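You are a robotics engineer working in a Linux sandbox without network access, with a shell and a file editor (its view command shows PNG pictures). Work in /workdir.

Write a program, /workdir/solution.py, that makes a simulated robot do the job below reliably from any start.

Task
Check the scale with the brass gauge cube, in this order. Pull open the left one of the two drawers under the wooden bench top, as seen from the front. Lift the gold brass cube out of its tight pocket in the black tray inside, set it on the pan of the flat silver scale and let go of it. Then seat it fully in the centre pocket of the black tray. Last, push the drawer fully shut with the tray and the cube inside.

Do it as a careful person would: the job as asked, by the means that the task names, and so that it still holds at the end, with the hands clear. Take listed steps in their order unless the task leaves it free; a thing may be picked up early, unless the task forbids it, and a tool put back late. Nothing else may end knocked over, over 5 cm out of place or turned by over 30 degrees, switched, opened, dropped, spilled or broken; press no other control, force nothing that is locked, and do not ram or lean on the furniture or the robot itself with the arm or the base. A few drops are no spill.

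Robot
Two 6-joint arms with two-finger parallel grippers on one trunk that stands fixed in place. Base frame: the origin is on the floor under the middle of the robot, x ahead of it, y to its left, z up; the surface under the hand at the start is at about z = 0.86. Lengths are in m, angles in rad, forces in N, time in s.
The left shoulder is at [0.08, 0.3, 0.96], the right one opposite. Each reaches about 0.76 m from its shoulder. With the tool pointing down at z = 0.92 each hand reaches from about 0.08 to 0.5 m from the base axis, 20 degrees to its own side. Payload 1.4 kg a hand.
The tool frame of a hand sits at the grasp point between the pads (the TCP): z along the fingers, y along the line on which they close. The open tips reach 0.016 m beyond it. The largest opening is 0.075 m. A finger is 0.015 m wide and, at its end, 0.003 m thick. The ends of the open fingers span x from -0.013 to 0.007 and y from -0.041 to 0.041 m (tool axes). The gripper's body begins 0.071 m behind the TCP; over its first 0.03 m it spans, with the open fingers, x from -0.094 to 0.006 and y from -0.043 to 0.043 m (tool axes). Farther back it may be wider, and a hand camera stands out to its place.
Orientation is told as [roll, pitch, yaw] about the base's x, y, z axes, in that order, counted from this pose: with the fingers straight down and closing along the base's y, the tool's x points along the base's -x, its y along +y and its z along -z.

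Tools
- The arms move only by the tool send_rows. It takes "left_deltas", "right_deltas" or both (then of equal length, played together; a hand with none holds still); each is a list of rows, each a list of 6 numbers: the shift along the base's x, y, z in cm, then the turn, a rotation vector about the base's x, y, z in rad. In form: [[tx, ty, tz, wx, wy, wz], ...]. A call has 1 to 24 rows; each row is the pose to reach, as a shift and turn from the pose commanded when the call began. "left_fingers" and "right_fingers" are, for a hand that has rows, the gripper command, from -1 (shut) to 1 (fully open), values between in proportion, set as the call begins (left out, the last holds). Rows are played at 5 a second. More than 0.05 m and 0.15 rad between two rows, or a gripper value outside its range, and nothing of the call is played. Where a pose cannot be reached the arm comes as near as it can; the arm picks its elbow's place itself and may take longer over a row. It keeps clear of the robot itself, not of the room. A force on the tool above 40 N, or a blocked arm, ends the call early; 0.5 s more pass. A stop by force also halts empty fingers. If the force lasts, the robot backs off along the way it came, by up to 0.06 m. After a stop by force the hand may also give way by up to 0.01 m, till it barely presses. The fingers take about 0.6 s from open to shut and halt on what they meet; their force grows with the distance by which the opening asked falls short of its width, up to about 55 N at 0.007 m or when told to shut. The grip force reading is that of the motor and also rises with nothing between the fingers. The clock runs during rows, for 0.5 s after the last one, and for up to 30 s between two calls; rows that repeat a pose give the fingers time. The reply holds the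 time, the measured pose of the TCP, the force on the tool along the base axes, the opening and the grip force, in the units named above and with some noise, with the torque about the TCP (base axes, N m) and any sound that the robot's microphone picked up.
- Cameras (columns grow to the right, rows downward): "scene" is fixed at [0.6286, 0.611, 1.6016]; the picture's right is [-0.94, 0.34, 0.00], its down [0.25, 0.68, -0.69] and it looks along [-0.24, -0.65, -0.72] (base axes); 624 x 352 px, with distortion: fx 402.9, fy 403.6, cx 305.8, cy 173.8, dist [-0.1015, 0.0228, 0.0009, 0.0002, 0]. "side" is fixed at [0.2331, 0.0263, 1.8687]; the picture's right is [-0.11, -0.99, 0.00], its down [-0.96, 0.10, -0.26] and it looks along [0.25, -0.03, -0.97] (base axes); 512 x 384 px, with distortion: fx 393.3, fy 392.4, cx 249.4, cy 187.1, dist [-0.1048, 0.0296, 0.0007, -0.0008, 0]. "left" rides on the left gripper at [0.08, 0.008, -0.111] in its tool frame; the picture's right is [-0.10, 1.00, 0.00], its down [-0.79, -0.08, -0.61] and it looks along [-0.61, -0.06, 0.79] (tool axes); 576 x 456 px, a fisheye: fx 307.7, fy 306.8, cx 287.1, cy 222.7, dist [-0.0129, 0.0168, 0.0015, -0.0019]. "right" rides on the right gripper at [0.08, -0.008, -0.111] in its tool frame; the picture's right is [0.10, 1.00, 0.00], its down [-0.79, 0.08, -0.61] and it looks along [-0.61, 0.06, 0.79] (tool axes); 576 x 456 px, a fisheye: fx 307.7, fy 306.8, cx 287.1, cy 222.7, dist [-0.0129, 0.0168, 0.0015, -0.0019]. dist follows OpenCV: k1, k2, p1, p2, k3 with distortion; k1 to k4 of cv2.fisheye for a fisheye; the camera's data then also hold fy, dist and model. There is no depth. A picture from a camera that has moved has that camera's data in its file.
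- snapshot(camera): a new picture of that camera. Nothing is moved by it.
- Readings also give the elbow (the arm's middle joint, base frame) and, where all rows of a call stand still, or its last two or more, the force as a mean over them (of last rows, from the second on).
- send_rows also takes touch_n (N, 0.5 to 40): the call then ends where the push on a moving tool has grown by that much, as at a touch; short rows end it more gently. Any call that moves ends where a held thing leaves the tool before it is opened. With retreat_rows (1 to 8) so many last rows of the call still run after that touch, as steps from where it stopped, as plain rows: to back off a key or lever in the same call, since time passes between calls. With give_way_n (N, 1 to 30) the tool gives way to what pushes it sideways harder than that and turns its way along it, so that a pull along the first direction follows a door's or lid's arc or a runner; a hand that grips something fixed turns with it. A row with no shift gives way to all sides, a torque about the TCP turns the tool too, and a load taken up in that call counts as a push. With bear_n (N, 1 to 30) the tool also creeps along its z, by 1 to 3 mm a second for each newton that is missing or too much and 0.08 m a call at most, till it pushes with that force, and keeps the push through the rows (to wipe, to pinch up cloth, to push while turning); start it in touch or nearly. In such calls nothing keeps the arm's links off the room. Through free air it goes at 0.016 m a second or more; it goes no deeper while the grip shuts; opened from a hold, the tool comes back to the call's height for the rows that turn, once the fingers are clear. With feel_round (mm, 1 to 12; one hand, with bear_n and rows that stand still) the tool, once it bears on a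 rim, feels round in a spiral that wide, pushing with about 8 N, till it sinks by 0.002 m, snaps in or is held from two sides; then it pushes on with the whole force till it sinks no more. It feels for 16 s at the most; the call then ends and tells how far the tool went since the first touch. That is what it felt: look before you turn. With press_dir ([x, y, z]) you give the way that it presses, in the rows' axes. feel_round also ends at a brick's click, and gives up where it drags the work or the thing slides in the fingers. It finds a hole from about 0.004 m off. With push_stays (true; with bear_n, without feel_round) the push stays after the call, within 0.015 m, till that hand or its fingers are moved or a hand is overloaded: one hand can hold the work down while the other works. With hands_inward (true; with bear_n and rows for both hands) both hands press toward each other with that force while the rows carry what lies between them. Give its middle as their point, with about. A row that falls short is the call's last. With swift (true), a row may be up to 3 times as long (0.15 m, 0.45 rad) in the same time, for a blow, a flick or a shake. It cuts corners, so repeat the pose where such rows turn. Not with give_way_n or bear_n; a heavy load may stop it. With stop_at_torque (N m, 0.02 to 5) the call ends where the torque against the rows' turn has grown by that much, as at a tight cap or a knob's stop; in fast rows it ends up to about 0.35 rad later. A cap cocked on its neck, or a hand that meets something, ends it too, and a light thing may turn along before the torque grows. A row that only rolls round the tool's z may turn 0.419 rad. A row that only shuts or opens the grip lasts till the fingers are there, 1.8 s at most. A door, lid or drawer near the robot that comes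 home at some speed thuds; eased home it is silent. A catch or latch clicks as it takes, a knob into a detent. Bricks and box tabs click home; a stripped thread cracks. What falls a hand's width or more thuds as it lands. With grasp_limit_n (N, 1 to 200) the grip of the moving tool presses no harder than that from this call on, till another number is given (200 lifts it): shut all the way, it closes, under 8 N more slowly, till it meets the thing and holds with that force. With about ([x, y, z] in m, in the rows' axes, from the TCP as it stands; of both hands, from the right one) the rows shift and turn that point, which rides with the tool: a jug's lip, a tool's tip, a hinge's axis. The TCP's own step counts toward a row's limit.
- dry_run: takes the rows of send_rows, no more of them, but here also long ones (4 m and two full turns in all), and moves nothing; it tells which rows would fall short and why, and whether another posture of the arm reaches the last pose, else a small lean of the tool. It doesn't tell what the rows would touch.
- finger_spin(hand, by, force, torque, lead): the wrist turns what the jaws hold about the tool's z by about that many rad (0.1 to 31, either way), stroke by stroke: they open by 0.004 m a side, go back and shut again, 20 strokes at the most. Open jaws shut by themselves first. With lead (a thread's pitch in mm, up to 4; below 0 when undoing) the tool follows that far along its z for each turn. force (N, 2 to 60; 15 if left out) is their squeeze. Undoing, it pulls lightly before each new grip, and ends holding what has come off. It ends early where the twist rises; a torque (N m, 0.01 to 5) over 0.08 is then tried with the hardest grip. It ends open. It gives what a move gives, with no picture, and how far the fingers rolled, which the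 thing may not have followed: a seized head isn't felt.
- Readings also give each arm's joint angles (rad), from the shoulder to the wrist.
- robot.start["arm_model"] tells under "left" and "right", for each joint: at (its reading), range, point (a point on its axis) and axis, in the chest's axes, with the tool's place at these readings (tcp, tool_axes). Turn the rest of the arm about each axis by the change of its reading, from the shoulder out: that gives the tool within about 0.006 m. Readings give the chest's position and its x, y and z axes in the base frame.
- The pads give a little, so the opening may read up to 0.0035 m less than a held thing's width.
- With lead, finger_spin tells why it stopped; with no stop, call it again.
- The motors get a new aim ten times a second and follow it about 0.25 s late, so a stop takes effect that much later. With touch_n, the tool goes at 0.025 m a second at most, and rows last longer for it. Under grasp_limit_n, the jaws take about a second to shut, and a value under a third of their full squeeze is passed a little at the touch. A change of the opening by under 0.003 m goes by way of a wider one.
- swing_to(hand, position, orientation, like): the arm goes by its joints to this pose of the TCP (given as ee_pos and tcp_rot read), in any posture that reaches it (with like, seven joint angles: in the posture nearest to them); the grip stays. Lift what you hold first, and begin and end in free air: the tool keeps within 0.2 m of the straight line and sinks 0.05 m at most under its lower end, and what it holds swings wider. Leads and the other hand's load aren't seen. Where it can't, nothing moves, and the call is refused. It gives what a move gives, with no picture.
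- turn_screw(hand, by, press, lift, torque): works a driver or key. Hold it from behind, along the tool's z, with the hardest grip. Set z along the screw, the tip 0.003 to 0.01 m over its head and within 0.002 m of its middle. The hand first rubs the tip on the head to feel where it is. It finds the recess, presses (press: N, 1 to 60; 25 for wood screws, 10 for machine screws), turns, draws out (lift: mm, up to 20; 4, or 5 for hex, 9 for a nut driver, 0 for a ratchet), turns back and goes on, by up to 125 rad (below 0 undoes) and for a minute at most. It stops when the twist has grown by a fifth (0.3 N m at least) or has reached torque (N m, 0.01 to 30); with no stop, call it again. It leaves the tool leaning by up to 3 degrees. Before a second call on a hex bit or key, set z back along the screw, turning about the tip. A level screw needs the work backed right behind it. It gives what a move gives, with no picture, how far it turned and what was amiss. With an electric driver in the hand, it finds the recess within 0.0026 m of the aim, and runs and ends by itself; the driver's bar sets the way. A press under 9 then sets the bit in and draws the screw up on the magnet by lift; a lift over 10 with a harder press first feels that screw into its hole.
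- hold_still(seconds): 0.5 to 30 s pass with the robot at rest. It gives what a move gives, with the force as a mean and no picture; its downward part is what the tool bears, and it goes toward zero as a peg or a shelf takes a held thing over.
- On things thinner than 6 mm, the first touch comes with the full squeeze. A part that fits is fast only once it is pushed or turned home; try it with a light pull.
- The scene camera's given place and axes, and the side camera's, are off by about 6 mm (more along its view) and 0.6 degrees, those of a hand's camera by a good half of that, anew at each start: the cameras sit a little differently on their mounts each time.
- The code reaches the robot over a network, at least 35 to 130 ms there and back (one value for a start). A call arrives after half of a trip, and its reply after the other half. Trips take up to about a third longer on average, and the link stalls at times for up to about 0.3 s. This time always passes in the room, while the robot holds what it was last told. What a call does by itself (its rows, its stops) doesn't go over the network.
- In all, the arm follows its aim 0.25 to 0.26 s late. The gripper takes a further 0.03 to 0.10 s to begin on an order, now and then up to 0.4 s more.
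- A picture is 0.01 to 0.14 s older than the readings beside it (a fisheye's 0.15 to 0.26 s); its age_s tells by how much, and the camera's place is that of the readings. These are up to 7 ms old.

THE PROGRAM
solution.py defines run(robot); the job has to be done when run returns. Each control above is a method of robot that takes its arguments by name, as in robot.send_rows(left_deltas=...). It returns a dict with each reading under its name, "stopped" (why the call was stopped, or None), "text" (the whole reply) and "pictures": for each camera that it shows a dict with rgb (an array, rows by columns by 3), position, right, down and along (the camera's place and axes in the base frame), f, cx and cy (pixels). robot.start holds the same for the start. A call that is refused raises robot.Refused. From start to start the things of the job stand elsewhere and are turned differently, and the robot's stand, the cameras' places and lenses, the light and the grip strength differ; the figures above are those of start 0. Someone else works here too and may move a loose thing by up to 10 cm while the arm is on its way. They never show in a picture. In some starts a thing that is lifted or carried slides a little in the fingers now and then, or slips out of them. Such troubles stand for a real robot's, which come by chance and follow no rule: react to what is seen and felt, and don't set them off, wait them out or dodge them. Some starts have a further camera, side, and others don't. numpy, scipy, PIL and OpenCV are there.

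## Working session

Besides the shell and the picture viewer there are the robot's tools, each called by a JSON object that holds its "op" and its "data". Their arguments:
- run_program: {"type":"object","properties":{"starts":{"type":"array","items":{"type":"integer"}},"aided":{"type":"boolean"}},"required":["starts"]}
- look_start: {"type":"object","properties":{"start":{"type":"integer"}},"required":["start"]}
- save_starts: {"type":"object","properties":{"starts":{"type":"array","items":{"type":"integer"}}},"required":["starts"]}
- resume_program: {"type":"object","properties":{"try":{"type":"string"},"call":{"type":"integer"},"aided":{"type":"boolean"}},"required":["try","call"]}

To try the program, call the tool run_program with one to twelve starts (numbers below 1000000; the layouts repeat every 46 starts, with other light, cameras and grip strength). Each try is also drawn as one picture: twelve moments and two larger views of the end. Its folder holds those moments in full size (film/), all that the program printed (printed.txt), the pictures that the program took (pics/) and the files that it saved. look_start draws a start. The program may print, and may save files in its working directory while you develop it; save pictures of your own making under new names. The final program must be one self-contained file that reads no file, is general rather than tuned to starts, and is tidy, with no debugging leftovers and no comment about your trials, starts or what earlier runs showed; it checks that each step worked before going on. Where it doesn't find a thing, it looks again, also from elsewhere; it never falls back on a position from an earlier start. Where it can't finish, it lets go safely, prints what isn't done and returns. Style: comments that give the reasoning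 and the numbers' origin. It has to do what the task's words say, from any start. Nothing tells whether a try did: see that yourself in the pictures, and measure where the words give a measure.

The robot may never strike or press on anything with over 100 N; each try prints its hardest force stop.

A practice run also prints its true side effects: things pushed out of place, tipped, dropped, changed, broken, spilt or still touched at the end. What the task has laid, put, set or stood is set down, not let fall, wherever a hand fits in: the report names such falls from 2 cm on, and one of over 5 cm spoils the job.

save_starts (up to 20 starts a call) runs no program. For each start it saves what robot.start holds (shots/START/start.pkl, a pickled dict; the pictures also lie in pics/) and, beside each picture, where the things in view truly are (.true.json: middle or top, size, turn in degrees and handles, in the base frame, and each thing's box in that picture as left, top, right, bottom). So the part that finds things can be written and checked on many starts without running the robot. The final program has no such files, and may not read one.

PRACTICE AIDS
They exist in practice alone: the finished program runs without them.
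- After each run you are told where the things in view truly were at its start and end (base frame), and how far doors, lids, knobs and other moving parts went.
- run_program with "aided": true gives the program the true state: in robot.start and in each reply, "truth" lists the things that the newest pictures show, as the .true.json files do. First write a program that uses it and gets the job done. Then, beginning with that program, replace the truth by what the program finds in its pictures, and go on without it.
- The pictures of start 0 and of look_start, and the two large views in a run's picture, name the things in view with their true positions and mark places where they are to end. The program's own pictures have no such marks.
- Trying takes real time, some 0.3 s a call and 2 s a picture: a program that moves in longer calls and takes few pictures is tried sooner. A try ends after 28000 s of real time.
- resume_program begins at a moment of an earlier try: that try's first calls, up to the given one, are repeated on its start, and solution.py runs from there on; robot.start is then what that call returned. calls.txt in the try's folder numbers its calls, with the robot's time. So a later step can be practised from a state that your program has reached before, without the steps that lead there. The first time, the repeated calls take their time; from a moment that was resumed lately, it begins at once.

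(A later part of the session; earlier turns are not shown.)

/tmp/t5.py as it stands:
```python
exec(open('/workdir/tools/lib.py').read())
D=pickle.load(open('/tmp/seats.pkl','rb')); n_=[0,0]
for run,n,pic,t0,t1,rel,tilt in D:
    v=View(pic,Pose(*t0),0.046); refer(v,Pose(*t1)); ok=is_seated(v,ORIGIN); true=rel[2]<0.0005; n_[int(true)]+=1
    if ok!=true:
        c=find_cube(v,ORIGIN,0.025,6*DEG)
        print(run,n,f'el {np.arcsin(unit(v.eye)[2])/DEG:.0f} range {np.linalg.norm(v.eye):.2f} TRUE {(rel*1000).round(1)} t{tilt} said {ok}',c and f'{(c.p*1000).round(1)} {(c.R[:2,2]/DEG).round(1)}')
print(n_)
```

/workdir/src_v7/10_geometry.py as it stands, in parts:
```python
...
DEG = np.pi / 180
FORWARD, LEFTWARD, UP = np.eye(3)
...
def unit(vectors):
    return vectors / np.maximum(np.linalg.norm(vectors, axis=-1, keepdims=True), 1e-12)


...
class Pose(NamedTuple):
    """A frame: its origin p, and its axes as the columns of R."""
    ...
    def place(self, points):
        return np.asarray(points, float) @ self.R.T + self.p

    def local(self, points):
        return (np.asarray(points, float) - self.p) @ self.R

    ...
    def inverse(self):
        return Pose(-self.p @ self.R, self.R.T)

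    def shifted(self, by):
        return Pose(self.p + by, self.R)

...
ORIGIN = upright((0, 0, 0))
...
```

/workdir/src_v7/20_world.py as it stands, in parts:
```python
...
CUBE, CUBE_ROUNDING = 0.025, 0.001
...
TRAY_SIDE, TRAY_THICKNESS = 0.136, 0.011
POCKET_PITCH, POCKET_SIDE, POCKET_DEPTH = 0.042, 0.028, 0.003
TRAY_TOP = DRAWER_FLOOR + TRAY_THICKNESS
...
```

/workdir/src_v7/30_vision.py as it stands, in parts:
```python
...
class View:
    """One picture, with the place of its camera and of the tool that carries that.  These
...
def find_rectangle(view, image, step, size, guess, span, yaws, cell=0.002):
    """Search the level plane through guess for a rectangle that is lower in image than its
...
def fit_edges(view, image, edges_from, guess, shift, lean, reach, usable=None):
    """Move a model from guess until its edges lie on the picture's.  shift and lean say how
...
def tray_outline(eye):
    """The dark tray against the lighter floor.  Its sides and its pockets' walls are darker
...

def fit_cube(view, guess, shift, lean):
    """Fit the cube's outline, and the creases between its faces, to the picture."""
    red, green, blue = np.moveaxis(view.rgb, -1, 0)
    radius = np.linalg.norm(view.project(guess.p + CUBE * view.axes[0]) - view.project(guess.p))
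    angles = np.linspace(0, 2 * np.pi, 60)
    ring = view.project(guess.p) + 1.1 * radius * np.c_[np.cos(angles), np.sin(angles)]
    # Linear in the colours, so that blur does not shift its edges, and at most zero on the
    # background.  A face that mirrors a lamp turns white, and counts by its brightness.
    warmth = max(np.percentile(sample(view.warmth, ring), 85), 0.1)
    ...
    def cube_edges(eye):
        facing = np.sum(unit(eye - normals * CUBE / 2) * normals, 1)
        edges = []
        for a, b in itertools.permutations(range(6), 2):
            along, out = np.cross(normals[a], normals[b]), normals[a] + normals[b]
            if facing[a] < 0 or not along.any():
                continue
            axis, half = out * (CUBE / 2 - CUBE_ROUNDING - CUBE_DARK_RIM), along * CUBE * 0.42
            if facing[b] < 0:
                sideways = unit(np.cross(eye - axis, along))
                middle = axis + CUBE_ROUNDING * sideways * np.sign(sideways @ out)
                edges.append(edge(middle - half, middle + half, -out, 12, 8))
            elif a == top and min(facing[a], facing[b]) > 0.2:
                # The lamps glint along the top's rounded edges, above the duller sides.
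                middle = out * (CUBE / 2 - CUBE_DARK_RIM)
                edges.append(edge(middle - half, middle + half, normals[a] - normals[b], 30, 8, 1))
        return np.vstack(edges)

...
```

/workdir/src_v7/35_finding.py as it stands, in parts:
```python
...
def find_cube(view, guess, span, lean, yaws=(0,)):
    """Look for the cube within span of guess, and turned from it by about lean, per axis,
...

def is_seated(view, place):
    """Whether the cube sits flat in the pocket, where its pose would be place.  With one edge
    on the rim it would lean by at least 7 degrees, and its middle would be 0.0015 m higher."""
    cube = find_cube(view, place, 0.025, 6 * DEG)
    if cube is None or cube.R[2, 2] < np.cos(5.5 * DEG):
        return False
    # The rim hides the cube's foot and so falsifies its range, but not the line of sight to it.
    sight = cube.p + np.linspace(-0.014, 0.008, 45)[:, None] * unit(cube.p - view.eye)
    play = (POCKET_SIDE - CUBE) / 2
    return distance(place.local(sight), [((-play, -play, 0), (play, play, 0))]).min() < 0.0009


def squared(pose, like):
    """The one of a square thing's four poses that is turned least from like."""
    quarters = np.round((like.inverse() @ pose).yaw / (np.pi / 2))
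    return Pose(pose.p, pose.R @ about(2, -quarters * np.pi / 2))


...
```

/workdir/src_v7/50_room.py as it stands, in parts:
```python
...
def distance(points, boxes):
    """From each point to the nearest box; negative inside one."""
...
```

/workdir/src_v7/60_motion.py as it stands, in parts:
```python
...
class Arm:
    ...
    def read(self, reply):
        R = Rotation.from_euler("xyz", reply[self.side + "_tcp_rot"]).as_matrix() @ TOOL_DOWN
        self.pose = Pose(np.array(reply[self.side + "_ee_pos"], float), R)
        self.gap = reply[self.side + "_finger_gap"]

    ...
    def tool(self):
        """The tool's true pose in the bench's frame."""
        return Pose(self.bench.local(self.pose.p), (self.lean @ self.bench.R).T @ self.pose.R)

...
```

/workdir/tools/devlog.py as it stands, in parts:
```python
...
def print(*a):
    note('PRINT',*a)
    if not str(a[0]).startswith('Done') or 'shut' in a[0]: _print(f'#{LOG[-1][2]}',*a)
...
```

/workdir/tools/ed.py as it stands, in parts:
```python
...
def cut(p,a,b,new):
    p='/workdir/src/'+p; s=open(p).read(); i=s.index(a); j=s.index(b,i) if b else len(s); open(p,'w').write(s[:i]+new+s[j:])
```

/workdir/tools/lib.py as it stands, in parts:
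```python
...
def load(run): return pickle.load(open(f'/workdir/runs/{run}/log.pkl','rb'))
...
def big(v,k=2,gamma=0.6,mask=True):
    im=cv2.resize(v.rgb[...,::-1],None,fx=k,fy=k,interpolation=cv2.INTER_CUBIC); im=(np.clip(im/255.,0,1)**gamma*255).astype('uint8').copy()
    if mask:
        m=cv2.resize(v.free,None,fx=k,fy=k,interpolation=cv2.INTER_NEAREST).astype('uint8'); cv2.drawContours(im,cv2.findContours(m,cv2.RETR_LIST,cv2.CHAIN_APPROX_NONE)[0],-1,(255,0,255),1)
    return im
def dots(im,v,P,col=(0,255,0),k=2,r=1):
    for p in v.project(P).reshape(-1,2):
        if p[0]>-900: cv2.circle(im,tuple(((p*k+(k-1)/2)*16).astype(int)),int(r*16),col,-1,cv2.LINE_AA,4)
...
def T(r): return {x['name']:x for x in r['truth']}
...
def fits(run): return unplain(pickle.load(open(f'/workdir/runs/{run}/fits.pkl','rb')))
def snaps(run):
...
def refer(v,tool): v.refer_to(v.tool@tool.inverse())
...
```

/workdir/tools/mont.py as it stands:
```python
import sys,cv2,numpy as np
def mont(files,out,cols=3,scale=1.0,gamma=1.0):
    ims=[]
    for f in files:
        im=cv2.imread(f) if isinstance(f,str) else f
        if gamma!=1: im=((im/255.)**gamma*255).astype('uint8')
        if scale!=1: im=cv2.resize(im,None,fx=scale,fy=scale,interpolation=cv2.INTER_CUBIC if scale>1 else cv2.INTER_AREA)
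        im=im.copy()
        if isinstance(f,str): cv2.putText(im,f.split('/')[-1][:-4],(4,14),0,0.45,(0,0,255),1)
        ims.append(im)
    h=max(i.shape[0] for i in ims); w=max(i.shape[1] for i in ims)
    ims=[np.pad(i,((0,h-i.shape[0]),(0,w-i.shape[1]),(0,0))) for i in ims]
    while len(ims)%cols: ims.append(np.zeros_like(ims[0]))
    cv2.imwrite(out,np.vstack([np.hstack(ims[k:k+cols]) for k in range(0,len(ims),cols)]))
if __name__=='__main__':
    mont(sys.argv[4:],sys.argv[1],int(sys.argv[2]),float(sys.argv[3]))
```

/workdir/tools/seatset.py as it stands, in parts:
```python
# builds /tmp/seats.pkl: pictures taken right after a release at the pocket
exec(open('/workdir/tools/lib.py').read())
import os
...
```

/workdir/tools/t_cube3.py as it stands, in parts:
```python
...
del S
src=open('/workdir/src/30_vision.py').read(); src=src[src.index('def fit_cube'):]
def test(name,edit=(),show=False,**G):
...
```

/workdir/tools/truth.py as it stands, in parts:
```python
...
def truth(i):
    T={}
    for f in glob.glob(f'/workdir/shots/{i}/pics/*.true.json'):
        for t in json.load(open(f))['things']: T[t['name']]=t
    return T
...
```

View /tmp/a.png

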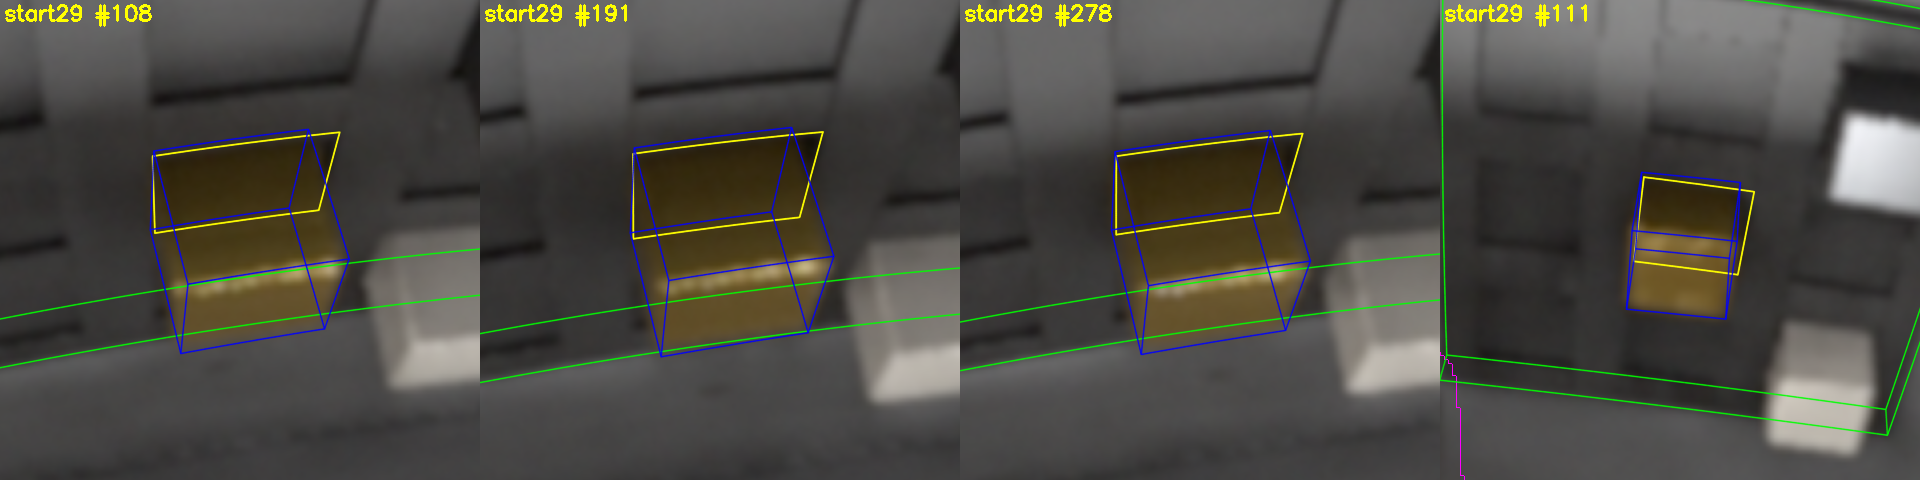

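View /tmp/ov.png

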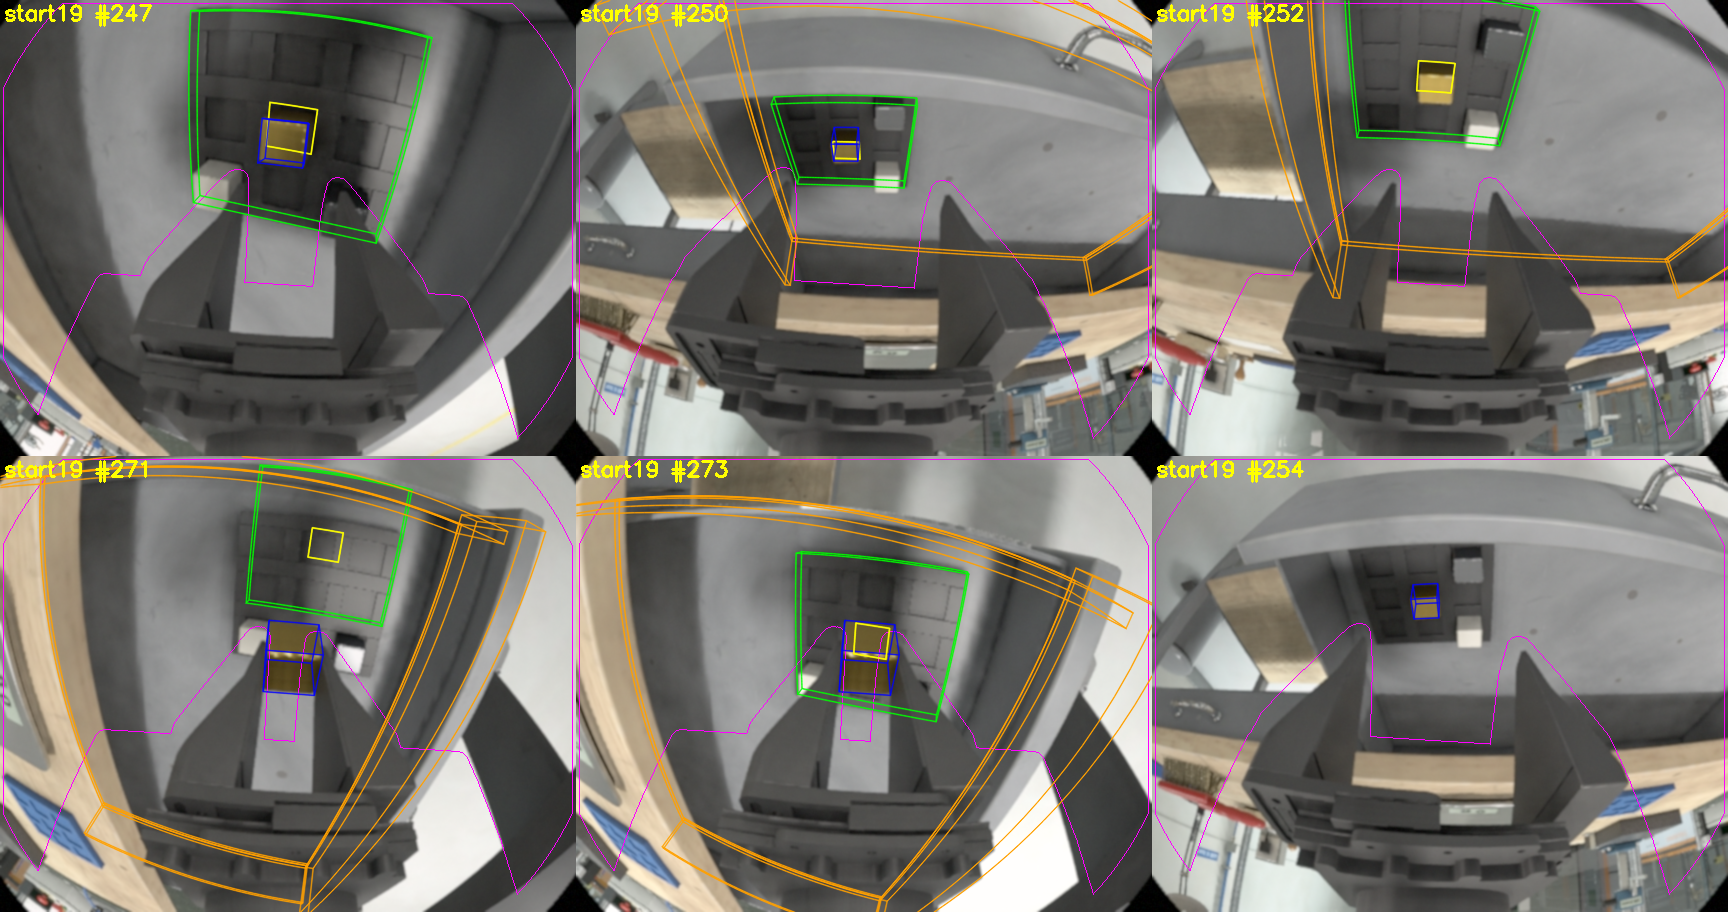

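```bash
cd /workdir; cat > /tmp/t6.py <<'E'
exec(open('/workdir/tools/lib.py').read())
import inspect
src=open('src/30_vision.py').read(); src=src[src.index('def fit_cube'):]
D=pickle.load(open('/tmp/seats.pkl','rb'))
variants={'base':src,
 'nofoot':src.replace("if facing[a] < 0 or not along.any():","if facing[a] < 0 or not along.any() or b == (top + 3) % 6:"),
 'raised':src.replace("            if facing[b] < 0:\n","            if b == (top + 3) % 6: axis = axis + 0.002 * normals[top]\n            if facing[b] < 0:\n")}
res={}
for k,s in variants.items():
    exec(s)
    res[k]=[]
    for run,n,pic,t0,t1,rel,tilt in D:
        v=View(pic,Pose(*t0),0.046); refer(v,Pose(*t1)); c=find_cube(v,ORIGIN,0.025,6*DEG)
        if c is None: res[k].append('   none'+' '*26); continue
        sight = c.p + np.linspace(-0.014, 0.008, 45)[:, None] * unit(c.p - v.eye); play=.0015
        res[k].append(f'{str((c.p*1000).round(1)):18s} l{np.arccos(c.R[2,2])/DEG:4.1f} d{1000*distance(sight,[((-play,-play,0),(play,play,0))]).min():4.1f}')
rows=[]
for i,(run,n,pic,t0,t1,rel,tilt) in enumerate(D):
    v=View(pic,Pose(*t0),0.046); refer(v,Pose(*t1))
    rows.append((rel[2]<0.0005,np.arcsin(unit(v.eye)[2])/DEG,f'{run[:3]}_{run[9:]:2s} {n:3d} el{np.arcsin(unit(v.eye)[2])/DEG:3.0f} {str((rel*1000).round(1)):17s} t{tilt:2d} | '+' | '.join(res[k][i] for k in res)))
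for r in sorted(rows): print(r[2])
E
python /tmp/t6.py
```

```text
023_2  352 el 11 [ 3.6 -0.5  1.5]  t 8 | [ 4.8 -1.   2. ]   l10.6 d 2.5 | [ 1.4 -1.   2. ]   l 9.4 d 2.0 | [-0.4 -1.2  2.1]   l 9.0 d 1.7
023_2  400 el 13 [5.6 0.3 1.5]     t 9 | [ 6.6 -0.3  2. ]   l11.2 d 3.0 | [ 4.4 -0.4  2.1]   l10.6 d 2.6 | [ 1.6 -0.5  2.1]   l10.1 d 2.1
023_2  640 el 14 [ 1.3 -6.3  2.5]  t 9 | [ 3.1 -7.6  0.8]   l12.7 d 6.3 | [ 1.  -7.7  0.5]   l11.3 d 6.1 | [ 0.6 -7.8  0.4]   l10.4 d 6.1
025_29 1085 el 15 [4.9 0.8 1.5]     t 8 | [5.5 0.5 1.8]      l11.9 d 2.7 | [2.2 0.5 2. ]      l10.9 d 2.2 | [0.2 0.3 2.2]      l10.4 d 1.8
025_29 1388 el 16 [5.7 1.4 1.5]     t 9 | [5.2 0.8 1.8]      l11.5 d 2.7 | [3.  0.7 1.9]      l11.0 d 2.3 | [0.9 0.5 2.1]      l10.1 d 1.9
025_29 952 el 16 [ 2.9 -1.4  1.5]  t 8 | [ 2.1 -1.6  1.8]   l10.5 d 1.9 | [-0.5 -1.3  2. ]   l 9.4 d 1.4 | [-2.6 -1.5  2.2]   l 8.9 d 1.0
025_29 1226 el 17 [ 2.8 -1.4  1.5]  t 8 | [ 3.  -1.5  1.9]   l10.7 d 2.2 | [ 1.4 -1.5  2.2]   l10.4 d 2.1 | [-1.4 -1.5  2.4]   l 9.0 d 1.5
025_29 221 el 17 [-0.  -1.4  1.5]  t 7 | [ 3.6 -1.3  0.7]   l10.4 d 1.2 | [-0.4 -1.6  1.3]   l 9.0 d 0.8 | [-2.8 -2.   1.8]   l 8.5 d 0.5
023_2  286 el 17 [ 0.  -1.4  1.5]  t 7 | [ 2.9 -1.3  0.9]   l 9.1 d 1.3 | [ 1.5 -1.3  1.1]   l 8.7 d 1.0 | [-4.  -2.   2.1]   l 7.6 d 0.4
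025_29 715 el 18 [ 0.7 -0.7  1.5]  t 7 | [ 3.5 -1.2  1. ]   l 9.9 d 1.5 | [ 1.2 -1.3  1.4]   l 9.5 d 1.2 | [-3.5 -2.   2.3]   l 8.6 d 0.8
025_29 288 el 18 [1.4 1.4 1.5]     t 7 | [2.3 0.8 1.5]      l10.2 d 1.7 | [-0.4  0.8  1.9]   l 9.2 d 1.2 | [-2.1  0.8  2.1]   l 8.6 d 0.9
025_29 1322 el 19 [2.1 2.1 1.5]     t 8 | [2.8 1.1 1.3]      l10.4 d 1.7 | [-1.   1.4  2.2]   l 9.1 d 1.3 | [-2.6  1.3  2.5]   l 9.0 d 1.1
024_15 599 el 19 [6.3 1.3 1.5]     t 9 | [5.4 1.3 2.2]      l11.3 d 3.3 | [3.3 1.5 2.6]      l10.6 d 3.0 | [2.1 1.5 2.7]      l10.2 d 2.7
024_15 541 el 19 [ 2.9 -1.2  1.5]  t 8 | [ 3.7 -1.9  1.7]   l10.4 d 2.3 | [ 1.1 -1.4  2.4]   l 9.4 d 2.2 | [-0.7 -1.6  2.5]   l 8.5 d 1.7
023_2  129 el 19 [ 2.1 -0.7  1.5]  t 8 | [ 3.  -0.8  1.5]   l 9.9 d 1.9 | [-0.8 -1.1  2.5]   l 9.0 d 1.6 | [-3.  -1.4  2.8]   l 8.3 d 1.2
017_7   61 el 33 [ 5.  -1.   1.5]  t 9 | [ 4.5 -0.3  2.6]   l 9.5 d 3.9 | [ 7.9 -1.4  1.2]   l10.6 d 4.4 | [0.9 0.6 4.3]      l 7.6 d 3.3
017_7  133 el 43 [ 3.  -0.1  1.5]  t 8 | [3.7 0.2 1.1]      l 7.5 d 2.3 | [4.4 0.3 0.6]      l 7.8 d 2.4 | [ 0.3 -0.6  3.3]   l 5.6 d 1.6
022_0  423 el 50 [ 2.1 -0.7  1.5]  t 7 | [ 1.9 -1.7  1. ]   l 5.0 d 0.9 | [-2.8 -2.   5.3]   l 1.6 d 0.3 | [ 0.1 -1.8  2.5]   l 3.5 d 0.6
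022_0  425 el 56 [ 2.1 -0.7  1.5]  t 7 | [-4.2 -2.3 12. ]   l 6.4 d 5.5 | [-6.1 -2.7  9.5]   l 5.0 d 3.0 | [-2.5 -1.9  5.6]   l 2.2 d 0.2
017_7   28 el 59 [-8.  -1.1  1.5]  t10 | [-7.8 -1.2  2.6]   l 7.8 d 4.4 | [-4.3 -2.9 -2.5]   l 5.6 d 3.9 | [-9.5 -0.6  4.4]   l 9.9 d 5.1
017_7   96 el 60 [-25.    8.    2.5] t 0 | [-23.9   7.7   2.2] l 1.5 d20.9 | [-23.7   7.8   1.7] l 0.7 d20.9 | [-24.9   7.5   3.5] l 2.3 d21.6
023_18 141 el 60 [ 0.7 -0.7  1.5]  t 7 | [0.2 0.4 1.8]      l 7.2 d 0.1 | [-0.5  0.5  2.5]   l 5.6 d 0.1 | [-0.5  0.5  2.4]   l 5.6 d 0.2
023_2  479 el 14 [-0.7 -0.8 -0.5]  t 0 | [ 4.2 -0.8 -0.3]   l 4.2 d 0.4 | [ 1.5 -0.8 -2. ]   l10.6 d 1.2 | [-1.1 -1.3  0. ]   l 1.5 d 0.0
023_2  578 el 14 [ 0.8 -0.7 -0.5]  t 0 | [ 7.7  0.2 -3.5]   l14.1 d 1.0 | [-2.8 -0.1 -1.4]   l 8.5 d 1.7 | [-2.8 -1.  -1.1]   l10.4 d 1.4
025_29 493 el 17 [-0.7  0.7 -0.5]  t 0 | [ 9.9  1.7 -2.2]   l 5.3 d 0.3 | [-2.8  1.3  0.3]   l 2.5 d 0.1 | [-0.1  1.4 -0.1]   l 2.7 d 0.0
024_15 465 el 18 [ 1.4  0.1 -0.5]  t 0 | [ 4.3 -0.2 -0.4]   l 2.6 d 0.4 | [ 0.7 -0.1  0.1]   l 1.9 d 0.1 | [-0.3 -0.   0.2]   l 2.2 d 0.1
025_29 551 el 18 [-1.4 -1.4 -0.5]  t 0 | [ 7.  -0.6 -1.9]   l 4.7 d 0.0 | [ 2.8 -1.  -1.1]   l 2.9 d 0.0 | [ 0.3 -1.5 -0.4]   l 2.9 d 0.2
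026_29 234 el 19 [-0.7 -0.7 -0.5]  t 0 | [ 8.1 -0.7 -2.2]   l 4.5 d 0.1 | [-2.7 -1.3  0.5]   l 2.1 d 0.0 | [-1.3 -1.2  0.2]   l 2.3 d 0.1
026_29  66 el 19 [-0.7  0.7 -0.5]  t 0 | [10.8 -1.8 -3.3]   l 3.5 d 0.0 | [ 4.2 -1.  -1.6]   l 2.7 d 0.1 | [ 1.7 -0.5 -0.9]   l 2.1 d 0.1
025_29 616 el 19 [-0.7  0.7 -0.5]  t 0 | [ 7.   0.2 -1.6]   l 6.2 d 0.3 | [-3.9  0.2  0.9]   l 2.6 d 0.0 | [-1.   0.4  0.3]   l 3.3 d 0.0
026_29 149 el 19 [-0.7  0.7 -0.5]  t 0 | [12.3 -1.9 -3.5]   l 4.1 d 0.2 | [ 4.7 -0.9 -1.7]   l 3.0 d 0.0 | [ 2.3 -0.5 -1. ]   l 2.5 d 0.0
024_15 382 el 20 [ 0.6  0.8 -0.5]  t 0 | [ 3.5  0.6 -0.4]   l 2.3 d 0.3 | [-0.5  0.9  0.4]   l 1.7 d 0.1 | [-1.5  0.9  0.6]   l 1.7 d 0.1
025_29 411 el 20 [ 0.7 -0.7 -0.5]  t 0 | [ 4.8 -0.8 -1.1]   l 2.9 d 0.1 | [-1.6 -0.9  0.4]   l 1.8 d 0.0 | [-1.2 -0.9  0.2]   l 1.7 d 0.1
027_29 108 el 23 [-1.4 -1.4 -0.5]  t 0 | [ 8.6 -0.5 -3. ]   l 5.9 d 0.2 | [ 1.2 -1.3 -0.7]   l 3.1 d 0.1 | [ 1.1 -1.5 -0.6]   l 3.5 d 0.2
027_29 278 el 24 [-0.7 -0.7 -0.5]  t 0 | [ 7.7 -0.7 -2.7]   l 5.1 d 0.2 | [ 0.9 -1.6 -0.3]   l 3.2 d 0.2 | [-0.5 -2.   0.2]   l 2.9 d 0.4
027_29 191 el 26 [-1.4 -1.5 -0.5]  t 0 | [ 7.6 -0.2 -3.3]   l 5.7 d 0.0 | [ 2.2 -0.9 -1.4]   l 3.6 d 0.1 | [ 0.2 -1.5 -0.5]   l 3.2 d 0.1
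024_15 780 el 27 [-1.4 -0.1 -0.5]  t 0 | [ 2.2 -0.8 -1. ]   l 3.7 d 0.1 | [-2.5 -0.6  0.5]   l 1.8 d 0.1 | [-2.3 -0.5  0.5]   l 1.9 d 0.0
022_0  188 el 28 [ 1.4 -0.  -0.5]  t 0 | [ 1.6  0.1 -0.2]   l 1.5 d 0.0 | [0.4 0.  0.3]      l 1.5 d 0.1 | [-2.9 -0.3  1.3]   l 0.7 d 0.1
027_15 128 el 33 [ 0.7  0.7 -0.5]  t 0 | [ 2.2  1.1 -0.9]   l 3.3 d 0.1 | [ 3.5  0.7 -1.7]   l 3.9 d 0.1 | [-3.   1.9  1.7]   l 2.1 d 0.1
022_0  190 el 34 [ 1.4 -0.  -0.5]  t 0 | [ 0.5 -0.1  0.5]   l 1.6 d 0.1 | [ 0.7 -0.1  0.4]   l 1.7 d 0.1 | [-3.7 -0.2  2.3]   l 0.7 d 0.0
027_9  127 el 37 [ 0.7  2.1 -0.5]  t 0 | [ 0.3  0.9 -0. ]   l 2.2 d 0.0 | [ 3.1  0.2 -1.7]   l 3.5 d 0.1 | [-3.6  1.5  2.1]   l 0.6 d 0.0
027_19 295 el 43 [-1.   0.  -0.5]  t 0 | [ 2.6 -0.9 -2.8]   l 4.8 d 0.0 | [ 4.5 -1.3 -4.6]   l 4.3 d 0.2 | [-0.9 -0.1 -0.3]   l 3.8 d 0.0
023_10 232 el 43 [-1.  -1.  -0.5]  t 0 | [ 0.7 -1.1 -0.9]   l 1.2 d 0.1 | [ 0.5 -1.2 -1. ]   l 1.3 d 0.0 | [-1.2 -1.   0.1]   l 1.0 d 0.1
027_16 193 el 43 [ 0.   0.  -0.5]  t 0 | [0.1 0.7 0.1]      l 0.3 d 0.1 | [ 1.6  0.1 -1.1]   l 0.9 d 0.0 | [-3.4  2.   2.6]   l 1.7 d 0.1
027_1  179 el 47 [ 1.  -1.  -0.5]  t 0 | [ 1.5 -1.5 -0.4]   l 1.8 d 0.1 | [ 6.2  0.7 -4.9]   l 1.2 d 0.2 | [-1.5 -2.3  2.2]   l 3.1 d 0.3
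022_0  277 el 49 [ 1.4 -1.4 -0.5]  t 0 | [ 1.  -1.  -0.1]   l 1.2 d 0.1 | [ 1.1 -1.1 -0.4]   l 1.3 d 0.0 | [-1.2 -1.3  1.4]   l 3.2 d 0.1
027_27 100 el 54 [ 0.   1.4 -0.5]  t 0 | [ 0.3  0.8 -0.7]   l 4.0 d 0.1 | [ 2.2  0.2 -2.6]   l 4.5 d 0.1 | [-1.3  1.1  0.6]   l 4.0 d 0.2
022_0  279 el 54 [ 1.4 -1.4 -0.5]  t 0 | [-2.9 -1.8  5.7]   l 2.6 d 0.1 | [-3.5 -2.   6.4]   l 4.0 d 0.3 | [-4.9 -1.9  7.8]   l 3.6 d 1.3
024_10 143 el 57 [-1.  -0.  -0.5]  t 0 | [-1.4 -0.6  0.9]   l 2.9 d 0.0 | [-1.3 -0.6  0.5]   l 2.9 d 0.1 | [-2.2 -0.5  1.1]   l 1.0 d 0.2
024_20 153 el 57 [-0.7  0.7 -0.5]  t 0 | [-1.5  0.3  1.4]   l 0.9 d 0.1 | [-2.2  0.3  2.3]   l 0.6 d 0.2 | [-2.9  0.2  2.6]   l 0.9 d 0.1
023_4  140 el 58 [ 0.   0.  -0.5]  t 0 | [-0.7  0.4  1.4]   l 2.1 d 0.1 | [0.  0.4 0.7]      l 3.4 d 0.2 | [-1.7  0.3  2.2]   l 1.2 d 0.1
023_2  743 el 58 [-0.8  0.7 -0.5]  t 0 | [-1.4  0.7  1. ]   l 1.4 d 0.2 | [-1.8  0.6  1.5]   l 1.1 d 0.2 | [-2.9  0.5  2.5]   l 0.8 d 0.0
024_14 143 el 59 [ 0.7 -0.7 -0.5]  t 0 | [-0.4 -0.5  1. ]   l 1.5 d 0.2 | [-0.7 -0.5  1.2]   l 1.2 d 0.1 | [-1.3 -0.4  1.6]   l 0.1 d 0.1
022_0  377 el 60 [ 0.   0.  -0.5]  t 0 | [ 0.  -0.5 -0.9]   l 5.0 d 0.0 | [-1.1 -0.5  0.6]   l 5.0 d 0.2 | [-1.5 -0.6  0.9]   l 5.9 d 0.0
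024_2  225 el 61 [-0.7  0.7 -0.5]  t 0 | [-1.7  0.6  1.2]   l 1.5 d 0.1 | [-1.7  0.7  1.2]   l 2.0 d 0.1 | [-2.7  0.6  2.3]   l 1.7 d 0.1
022_0  379 el 64 [ 0.   0.  -0.5]  t 0 | [-4.4 -1.2 10.5]   l 2.1 d 3.3 | [-4.8 -1.6 11.5]   l 2.1 d 4.3 | [-5.6 -1.4 12.4]   l 3.7 d 5.2
025_23 150 el 65 [-0.  -1.4 -0.5]  t 0 | [-0.3 -1.9 -0.4]   l 2.0 d 0.4 | [ 0.  -2.  -0.9]   l 2.3 d 0.4 | [-1.3 -1.6  1. ]   l 0.4 d 0.3
027_6  136 el 66 [-1.  -0.  -0.5]  t 0 | [-0.7 -0.8 -1.4]   l 5.4 d 0.1 | [ 1.  -1.6 -3.6]   l 5.9 d 0.1 | [-1.4 -0.3 -0.2]   l 2.9 d 0.2
023_18 187 el 67 [ 0.   1.4 -0.5]  t 0 | [ 0.6  1.4 -0.8]   l 1.2 d 0.1 | [ 0.8  1.4 -0.9]   l 1.7 d 0.0 | [-0.1  1.5  0.1]   l 0.4 d 0.1
023_3  184 el 68 [-1.   1.  -0.5]  t 0 | [-0.8  1.2 -0.9]   l 1.0 d 0.0 | [-0.7  1.1 -0.7]   l 1.7 d 0.2 | [-1.4  1.  -0.3]   l 0.2 d 0.2
027_19 247 el 68 [ 1.   1.  -0.5]  t 0 | [ 7.3 -1.7 -4.3]   l18.3 d 3.9 | [ 5.2 -1.4 -5.6]   l 5.1 d 1.6 | [ 7.9 -1.9 -6.3]   l18.5 d 3.7
023_0  241 el 70 [-0.7  0.7 -0.5]  t 0 | [-1.1  1.6  0.7]   l 0.8 d 0.3 | [-1.   1.5  0.7]   l 0.8 d 0.2 | [-1.6  1.6  1.4]   l 1.9 d 0.1
```

```bash
cd /workdir; cat > /tmp/e.py <<'E'
exec(open('tools/ed.py').read())
cut('35_finding.py','def is_seated','def squared','''def is_seated(view, place):
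    """Whether the cube sits flat in the pocket, where its pose would be place.  With one edge
    on the rim it would lean by at least 7 degrees, and its middle would be 0.0015 m higher."""
    cube = find_cube(view, place, 0.025, 6 * DEG)
    if cube is None:
        return False
    # The flatter the view, the more of the cube's foot the rim hides.  That adds up to 3 degrees
    # to its lean and falsifies its range, but not the line of sight to it.
    sight, play = unit(cube.p - view.eye), (POCKET_SIDE - CUBE) / 2
    line = place.local(cube.p + np.linspace(-0.014, 0.008, 45)[:, None] * sight)
    return (cube.R[2, 2] > np.cos((4.5 + 3 * np.linalg.norm(sight[:2])) * DEG)
            and distance(line, [((-play, -play, 0), (play, play, 0))]).min() < 0.0009)


''')
E
cat tools/ed.py; python /tmp/e.py; sed -n '/def is_seated/,/^# Finding the bench/p' src/35_finding.py; python /tmp/t5.py
cat > /tmp/t7.py <<'E'
exec(open('/workdir/tools/lib.py').read())
run='027_start19'; S=snaps(run)
for n,name,a,r,t0,t1 in fits(run):
    if name=='find_tray' and n in (42,250,254,271,273):
        v=S[n][1](); refer(v,t0); guess,span=a
        starts = [guess] + [find_rectangle(v, v.light, .25, [TRAY_SIDE]*2, guess.shifted(rise * UP), span, np.arange(-40, 46, 10) * DEG, TRAY_SIDE / 70)[0] for rise in (-0.025, 0, 0.025) if span]
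        reach = int(np.clip(0.025 * v.focal[0] / np.linalg.norm(guess.p - v.eye), 8, 48))
        for s in starts:
            f=fit_edges(v, v.light, tray_outline, s, 0.015, 3 * DEG, reach)
            print(n,((s.p-guess.p)*1000).round(),((f[0].p-guess.p)*1000).round(),(f[0].R[:2,2]/DEG).round(1),round(f[1],2))
E
python /tmp/t7.py
```

```text
def sub(p,a,b):
    p='/workdir/src/'+p; s=open(p).read(); assert a in s,(p,a); open(p,'w').write(s.replace(a,b))
def cut(p,a,b,new):
    p='/workdir/src/'+p; s=open(p).read(); i=s.index(a); j=s.index(b,i) if b else len(s); open(p,'w').write(s[:i]+new+s[j:])
def is_seated(view, place):
    """Whether the cube sits flat in the pocket, where its pose would be place.  With one edge
    on the rim it would lean by at least 7 degrees, and its middle would be 0.0015 m higher."""
    cube = find_cube(view, place, 0.025, 6 * DEG)
    if cube is None:
        return False
    # The flatter the view, the more of the cube's foot the rim hides.  That adds up to 3 degrees
    # to its lean and falsifies its range, but not the line of sight to it.
    sight, play = unit(cube.p - view.eye), (POCKET_SIDE - CUBE) / 2
    line = place.local(cube.p + np.linspace(-0.014, 0.008, 45)[:, None] * sight)
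    return (cube.R[2, 2] > np.cos((4.5 + 3 * np.linalg.norm(sight[:2])) * DEG)
            and distance(line, [((-play, -play, 0), (play, play, 0))]).min() < 0.0009)


def squared(pose, like):
    """The one of a square thing's four poses that is turned least from like."""
    quarters = np.round((like.inverse() @ pose).yaw / (np.pi / 2))
    return Pose(pose.p, pose.R @ about(2, -quarters * np.pi / 2))


# Finding the bench.  Each of these refers the view to the bench's frame, as far as it can.
022_start0 379 el 64 range 0.22 TRUE [ 0.   0.  -0.5] t0 said False [-4.4 -1.2 10.5] [ 2.  -0.5]
023_start2 578 el 14 range 0.17 TRUE [ 0.8 -0.7 -0.5] t0 said False [ 7.7  0.2 -3.5] [13.9  1.3]
027_start19 247 el 68 range 0.17 TRUE [ 1.   1.  -0.5] t0 said False [ 7.3 -1.7 -4.3] [-17.    5.9]
[22, 40]
42 [0. 0. 0.] [ 0.  4. -1.] [1.1 0.7] 0.63
42 [ 21.  14. -25.] [ 24.  14. -27.] [1.6 1.1] 0.51
42 [4. 4. 0.] [ 1.  4. -1.] [0.8 0.5] 0.63
42 [ -5. -39.  25.] [-26. -39.  34.] [5.8 1.6] 0.51
250 [0. 0. 0.] [ 3.  2. -1.] [ 0.7 -0. ] 0.57
250 [ 31.   5. -25.] [ 35.   5. -24.] [ 6.2 -2.2] 0.56
250 [19.  3.  0.] [20.  2. -5.] [10.3 -1.4] 0.6
250 [  2. -58.  25.] [ 21. -78.   0.] [ 1.6 -2.5] 0.34
254 [0. 0. 0.] [ 2.  7. -0.] [ 0.  -0.9] 0.59
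254 [ 23.  11. -25.] [ 25.  12. -23.] [ 1.2 -1.1] 0.51
254 [5. 8. 0.] [ 2.  7. -0.] [ 0.1 -0.6] 0.6
254 [ -2. -55.  25.] [ 21. -79. -13.] [2.9 0.9] 0.39
271 [0. 0. 0.] [2. 4. 5.] [2.5 2.3] 0.63
271 [  1. -39. -25.] [ -2. -39. -24.] [-2.6  0.8] 0.79
271 [2. 2. 0.] [2. 4. 5.] [2.4 2.3] 0.63
271 [  8. -31.  25.] [  6. -31.  25.] [-2.9  0.3] 0.53
273 [0. 0. 0.] [ 3. 14. 23.] [-2.  6.] 0.48
273 [ -6.  40. -25.] [ 2. 41. 27.] [ 2.4 -0.3] 0.84
273 [-0. 39.  0.] [ 2. 41. 27.] [ 1.9 -0.2] 0.83
273 [ 4. 35. 25.] [ 2. 41. 26.] [ 2.2 -0.3] 0.83
```

```bash
cd /workdir; cat > /tmp/t8.py <<'E'
exec(open('/workdir/tools/lib.py').read())
run='027_start19'; S=snaps(run); ims=[]
for n,name,a,r,t0,t1 in fits(run):
    if name=='find_tray' and n in (271,):
        v=S[n][1](); refer(v,t0); guess,span=a
        reach = int(np.clip(0.025 * v.focal[0] / np.linalg.norm(guess.p - v.eye), 8, 48))
        f=fit_edges(v, v.light, tray_outline, guess, 0.015, 3 * DEG, reach)[0]
        for p in (None,f,r):
            im=big(v,3,.6)
            if p: dots(im,v,p.place(tray_outline(p.local(v.eye))[:,:3]),k=3,r=1.5)
            ims.append(im[:800,600:1300])
cv2.imwrite('/tmp/ov.png',np.hstack(ims))
E
python /tmp/t8.py
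```

```text
(no output)
```

View /tmp/ov.png

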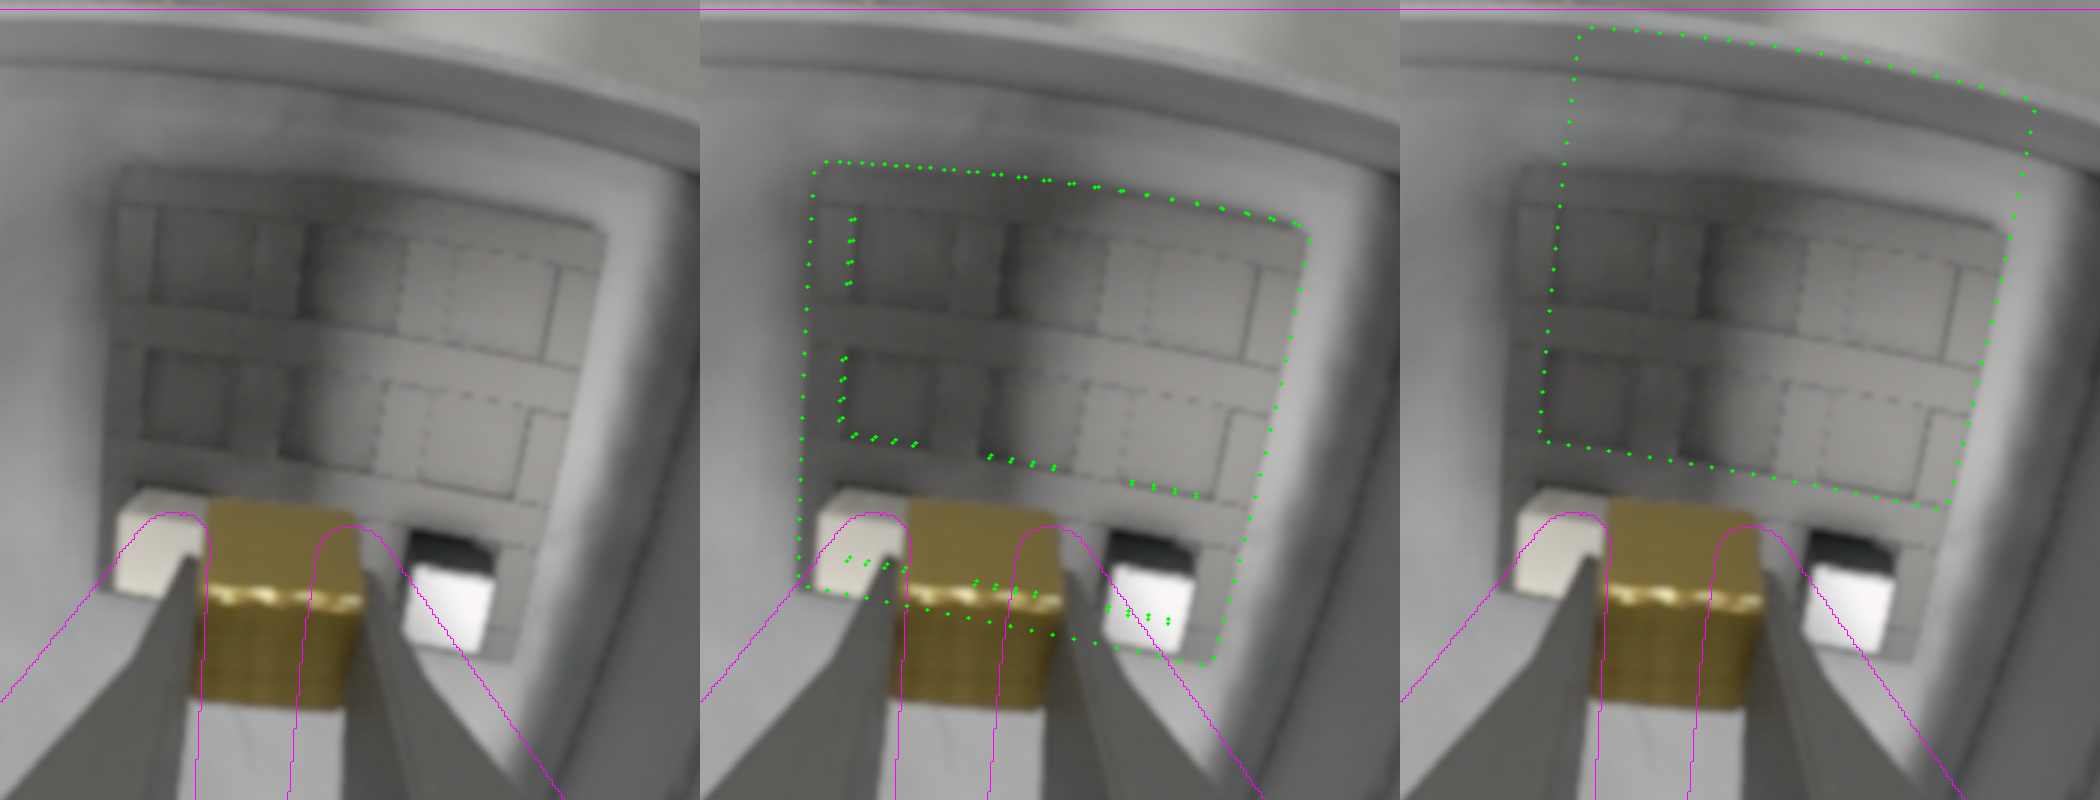

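```bash
cd /workdir; cat tools/t_tray.py | head -40; python - <<'E'
exec(open('/workdir/tools/lib.py').read())
S=snaps('027_start19'); r=S[271][2]
for k,x in T(r).items():
    if 'tray' in k and ('centre pocket' in k or 'pocket' not in k): print(x)
E
```

```text
exec(open('/workdir/tools/lib.py').read())
def cases(runs,every=1):
    for run in runs:
        S=snaps(run); seen=set()
        F=[(m,a,r) for m,name,a,r in fits(run) if name=='find_tray' and a[1]<0.05]
        for m,a,r in F[::every]:
            yield run,m,S[m][1](),a[0],r
if __name__=='__main__':
    rng=np.random.default_rng(0); out=[]; RE=int(sys.argv[1]); bad=0
    for run,m,v,g,r in list(cases(['012_start2'],3))+list(cases(['012_start5'],2))+list(cases(['012_start11'],10)):
        t0=time.time(); f,s=fit_edges(v,v.light,tray_outline,g,0.01,3*DEG,RE); t1=time.time()-t0
        f2,s2=fit_edges(v,v.light,tray_outline,f,0.01,3*DEG,12)
        P=[]
        for i in range(4):
            g2=f2@Pose(rng.normal(size=3)*0.008,turn(rng.normal(size=3)*2.5*DEG)); a,b=fit_edges(v,v.light,tray_outline,g2,0.01,3*DEG,RE); P.append(f'{np.linalg.norm(a.p-f2.p)*1000:.1f}/{b:.2f}'); bad+=np.linalg.norm(a.p-f2.p)>0.002
        out.append((run,m,f,s))
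        print(run[4:],m,f'{s:.2f} {s2:.2f} {t1:.1f}s',(f2.local(f.p)*1000).round(1),(turn_vector(f.R.T@f2.R)/DEG).round(1),*P)
    print(bad,4*len(out))
    pickle.dump([(a,b,(f.p,f.R),s) for a,b,f,s in out],open('/tmp/trayref.pkl','wb'))
{'name': 'black sample tray middle centre pocket', 'top': [0.462, -0.254, 0.715], 'size': [0.028, 0.028], 'yaw': -88.0}
{'name': 'black sample tray', 'centre': [0.462, -0.254, 0.712], 'size': [0.136, 0.136, 0.011], 'yaw': -88.0, 'tilt': 0, 'foot_top_z': [0.707, 0.718]}
{'name': 'blue cube tray', 'centre': [0.74, 0.05, 0.865], 'size': [0.136, 0.136, 0.011], 'yaw': -90.0, 'tilt': 0, 'foot_top_z': [0.86, 0.871]}
```

```bash
cd /workdir; cat > tools/trayset.py <<'E'
# candidates of every wide tray search, with the true place in the base frame as the readings put the camera
exec(open('/workdir/tools/lib.py').read())
import os
out=[]
for run in sorted(os.listdir('runs')):
    if run<sys.argv[1] or run>sys.argv[2]: continue
    try: S=snaps(run); F=fits(run); L=load(run)
    except Exception as e: continue
    if F and len(F[0])!=6: continue
    known={}; truth={}
    for x in L: known.update(T(x[-1])); truth[x[2]]=dict(known)
    k=0
    for n,name,a,r,t0,t1 in F:
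        if name!='find_tray' or not a[1]: continue
        k+=1
        if k>14: break
        v=S[n][1](); base=v.tool@t0.inverse(); refer(v,t0); guess,span=a
        t=truth[n].get('black sample tray')
        if t is None: continue
        tp=base.local([*t['centre'][:2],TRAY_TOP])
        starts = [guess] + [find_rectangle(v, v.light, .25, [TRAY_SIDE]*2, guess.shifted(rise * UP), span, np.arange(-40, 46, 10) * DEG, TRAY_SIDE / 70)[0] for rise in (-0.025, 0, 0.025)]
        reach = int(np.clip(0.025 * v.focal[0] / np.linalg.norm(guess.p - v.eye), 8, 48))
        C=[fit_edges(v, v.light, tray_outline, s, 0.015, 3 * DEG, reach) for s in starts]
        out.append((run,n,S[n][0],(t0.p,t0.R),(guess.p,guess.R),tp,[((c.p,c.R),s) for c,s in C]))
pickle.dump(out,open(f'/tmp/trays_{sys.argv[1]}.pkl','wb')); print(len(out))
E
(time python tools/trayset.py 023 024z) 2>&1 | grep -v "^$\|user\|sys" & (time python tools/trayset.py 025 027z) 2>&1 | grep -v "^$\|user\|sys"; wait
```

```text
102
real	4m18.138s
115
real	4m32.150s
```

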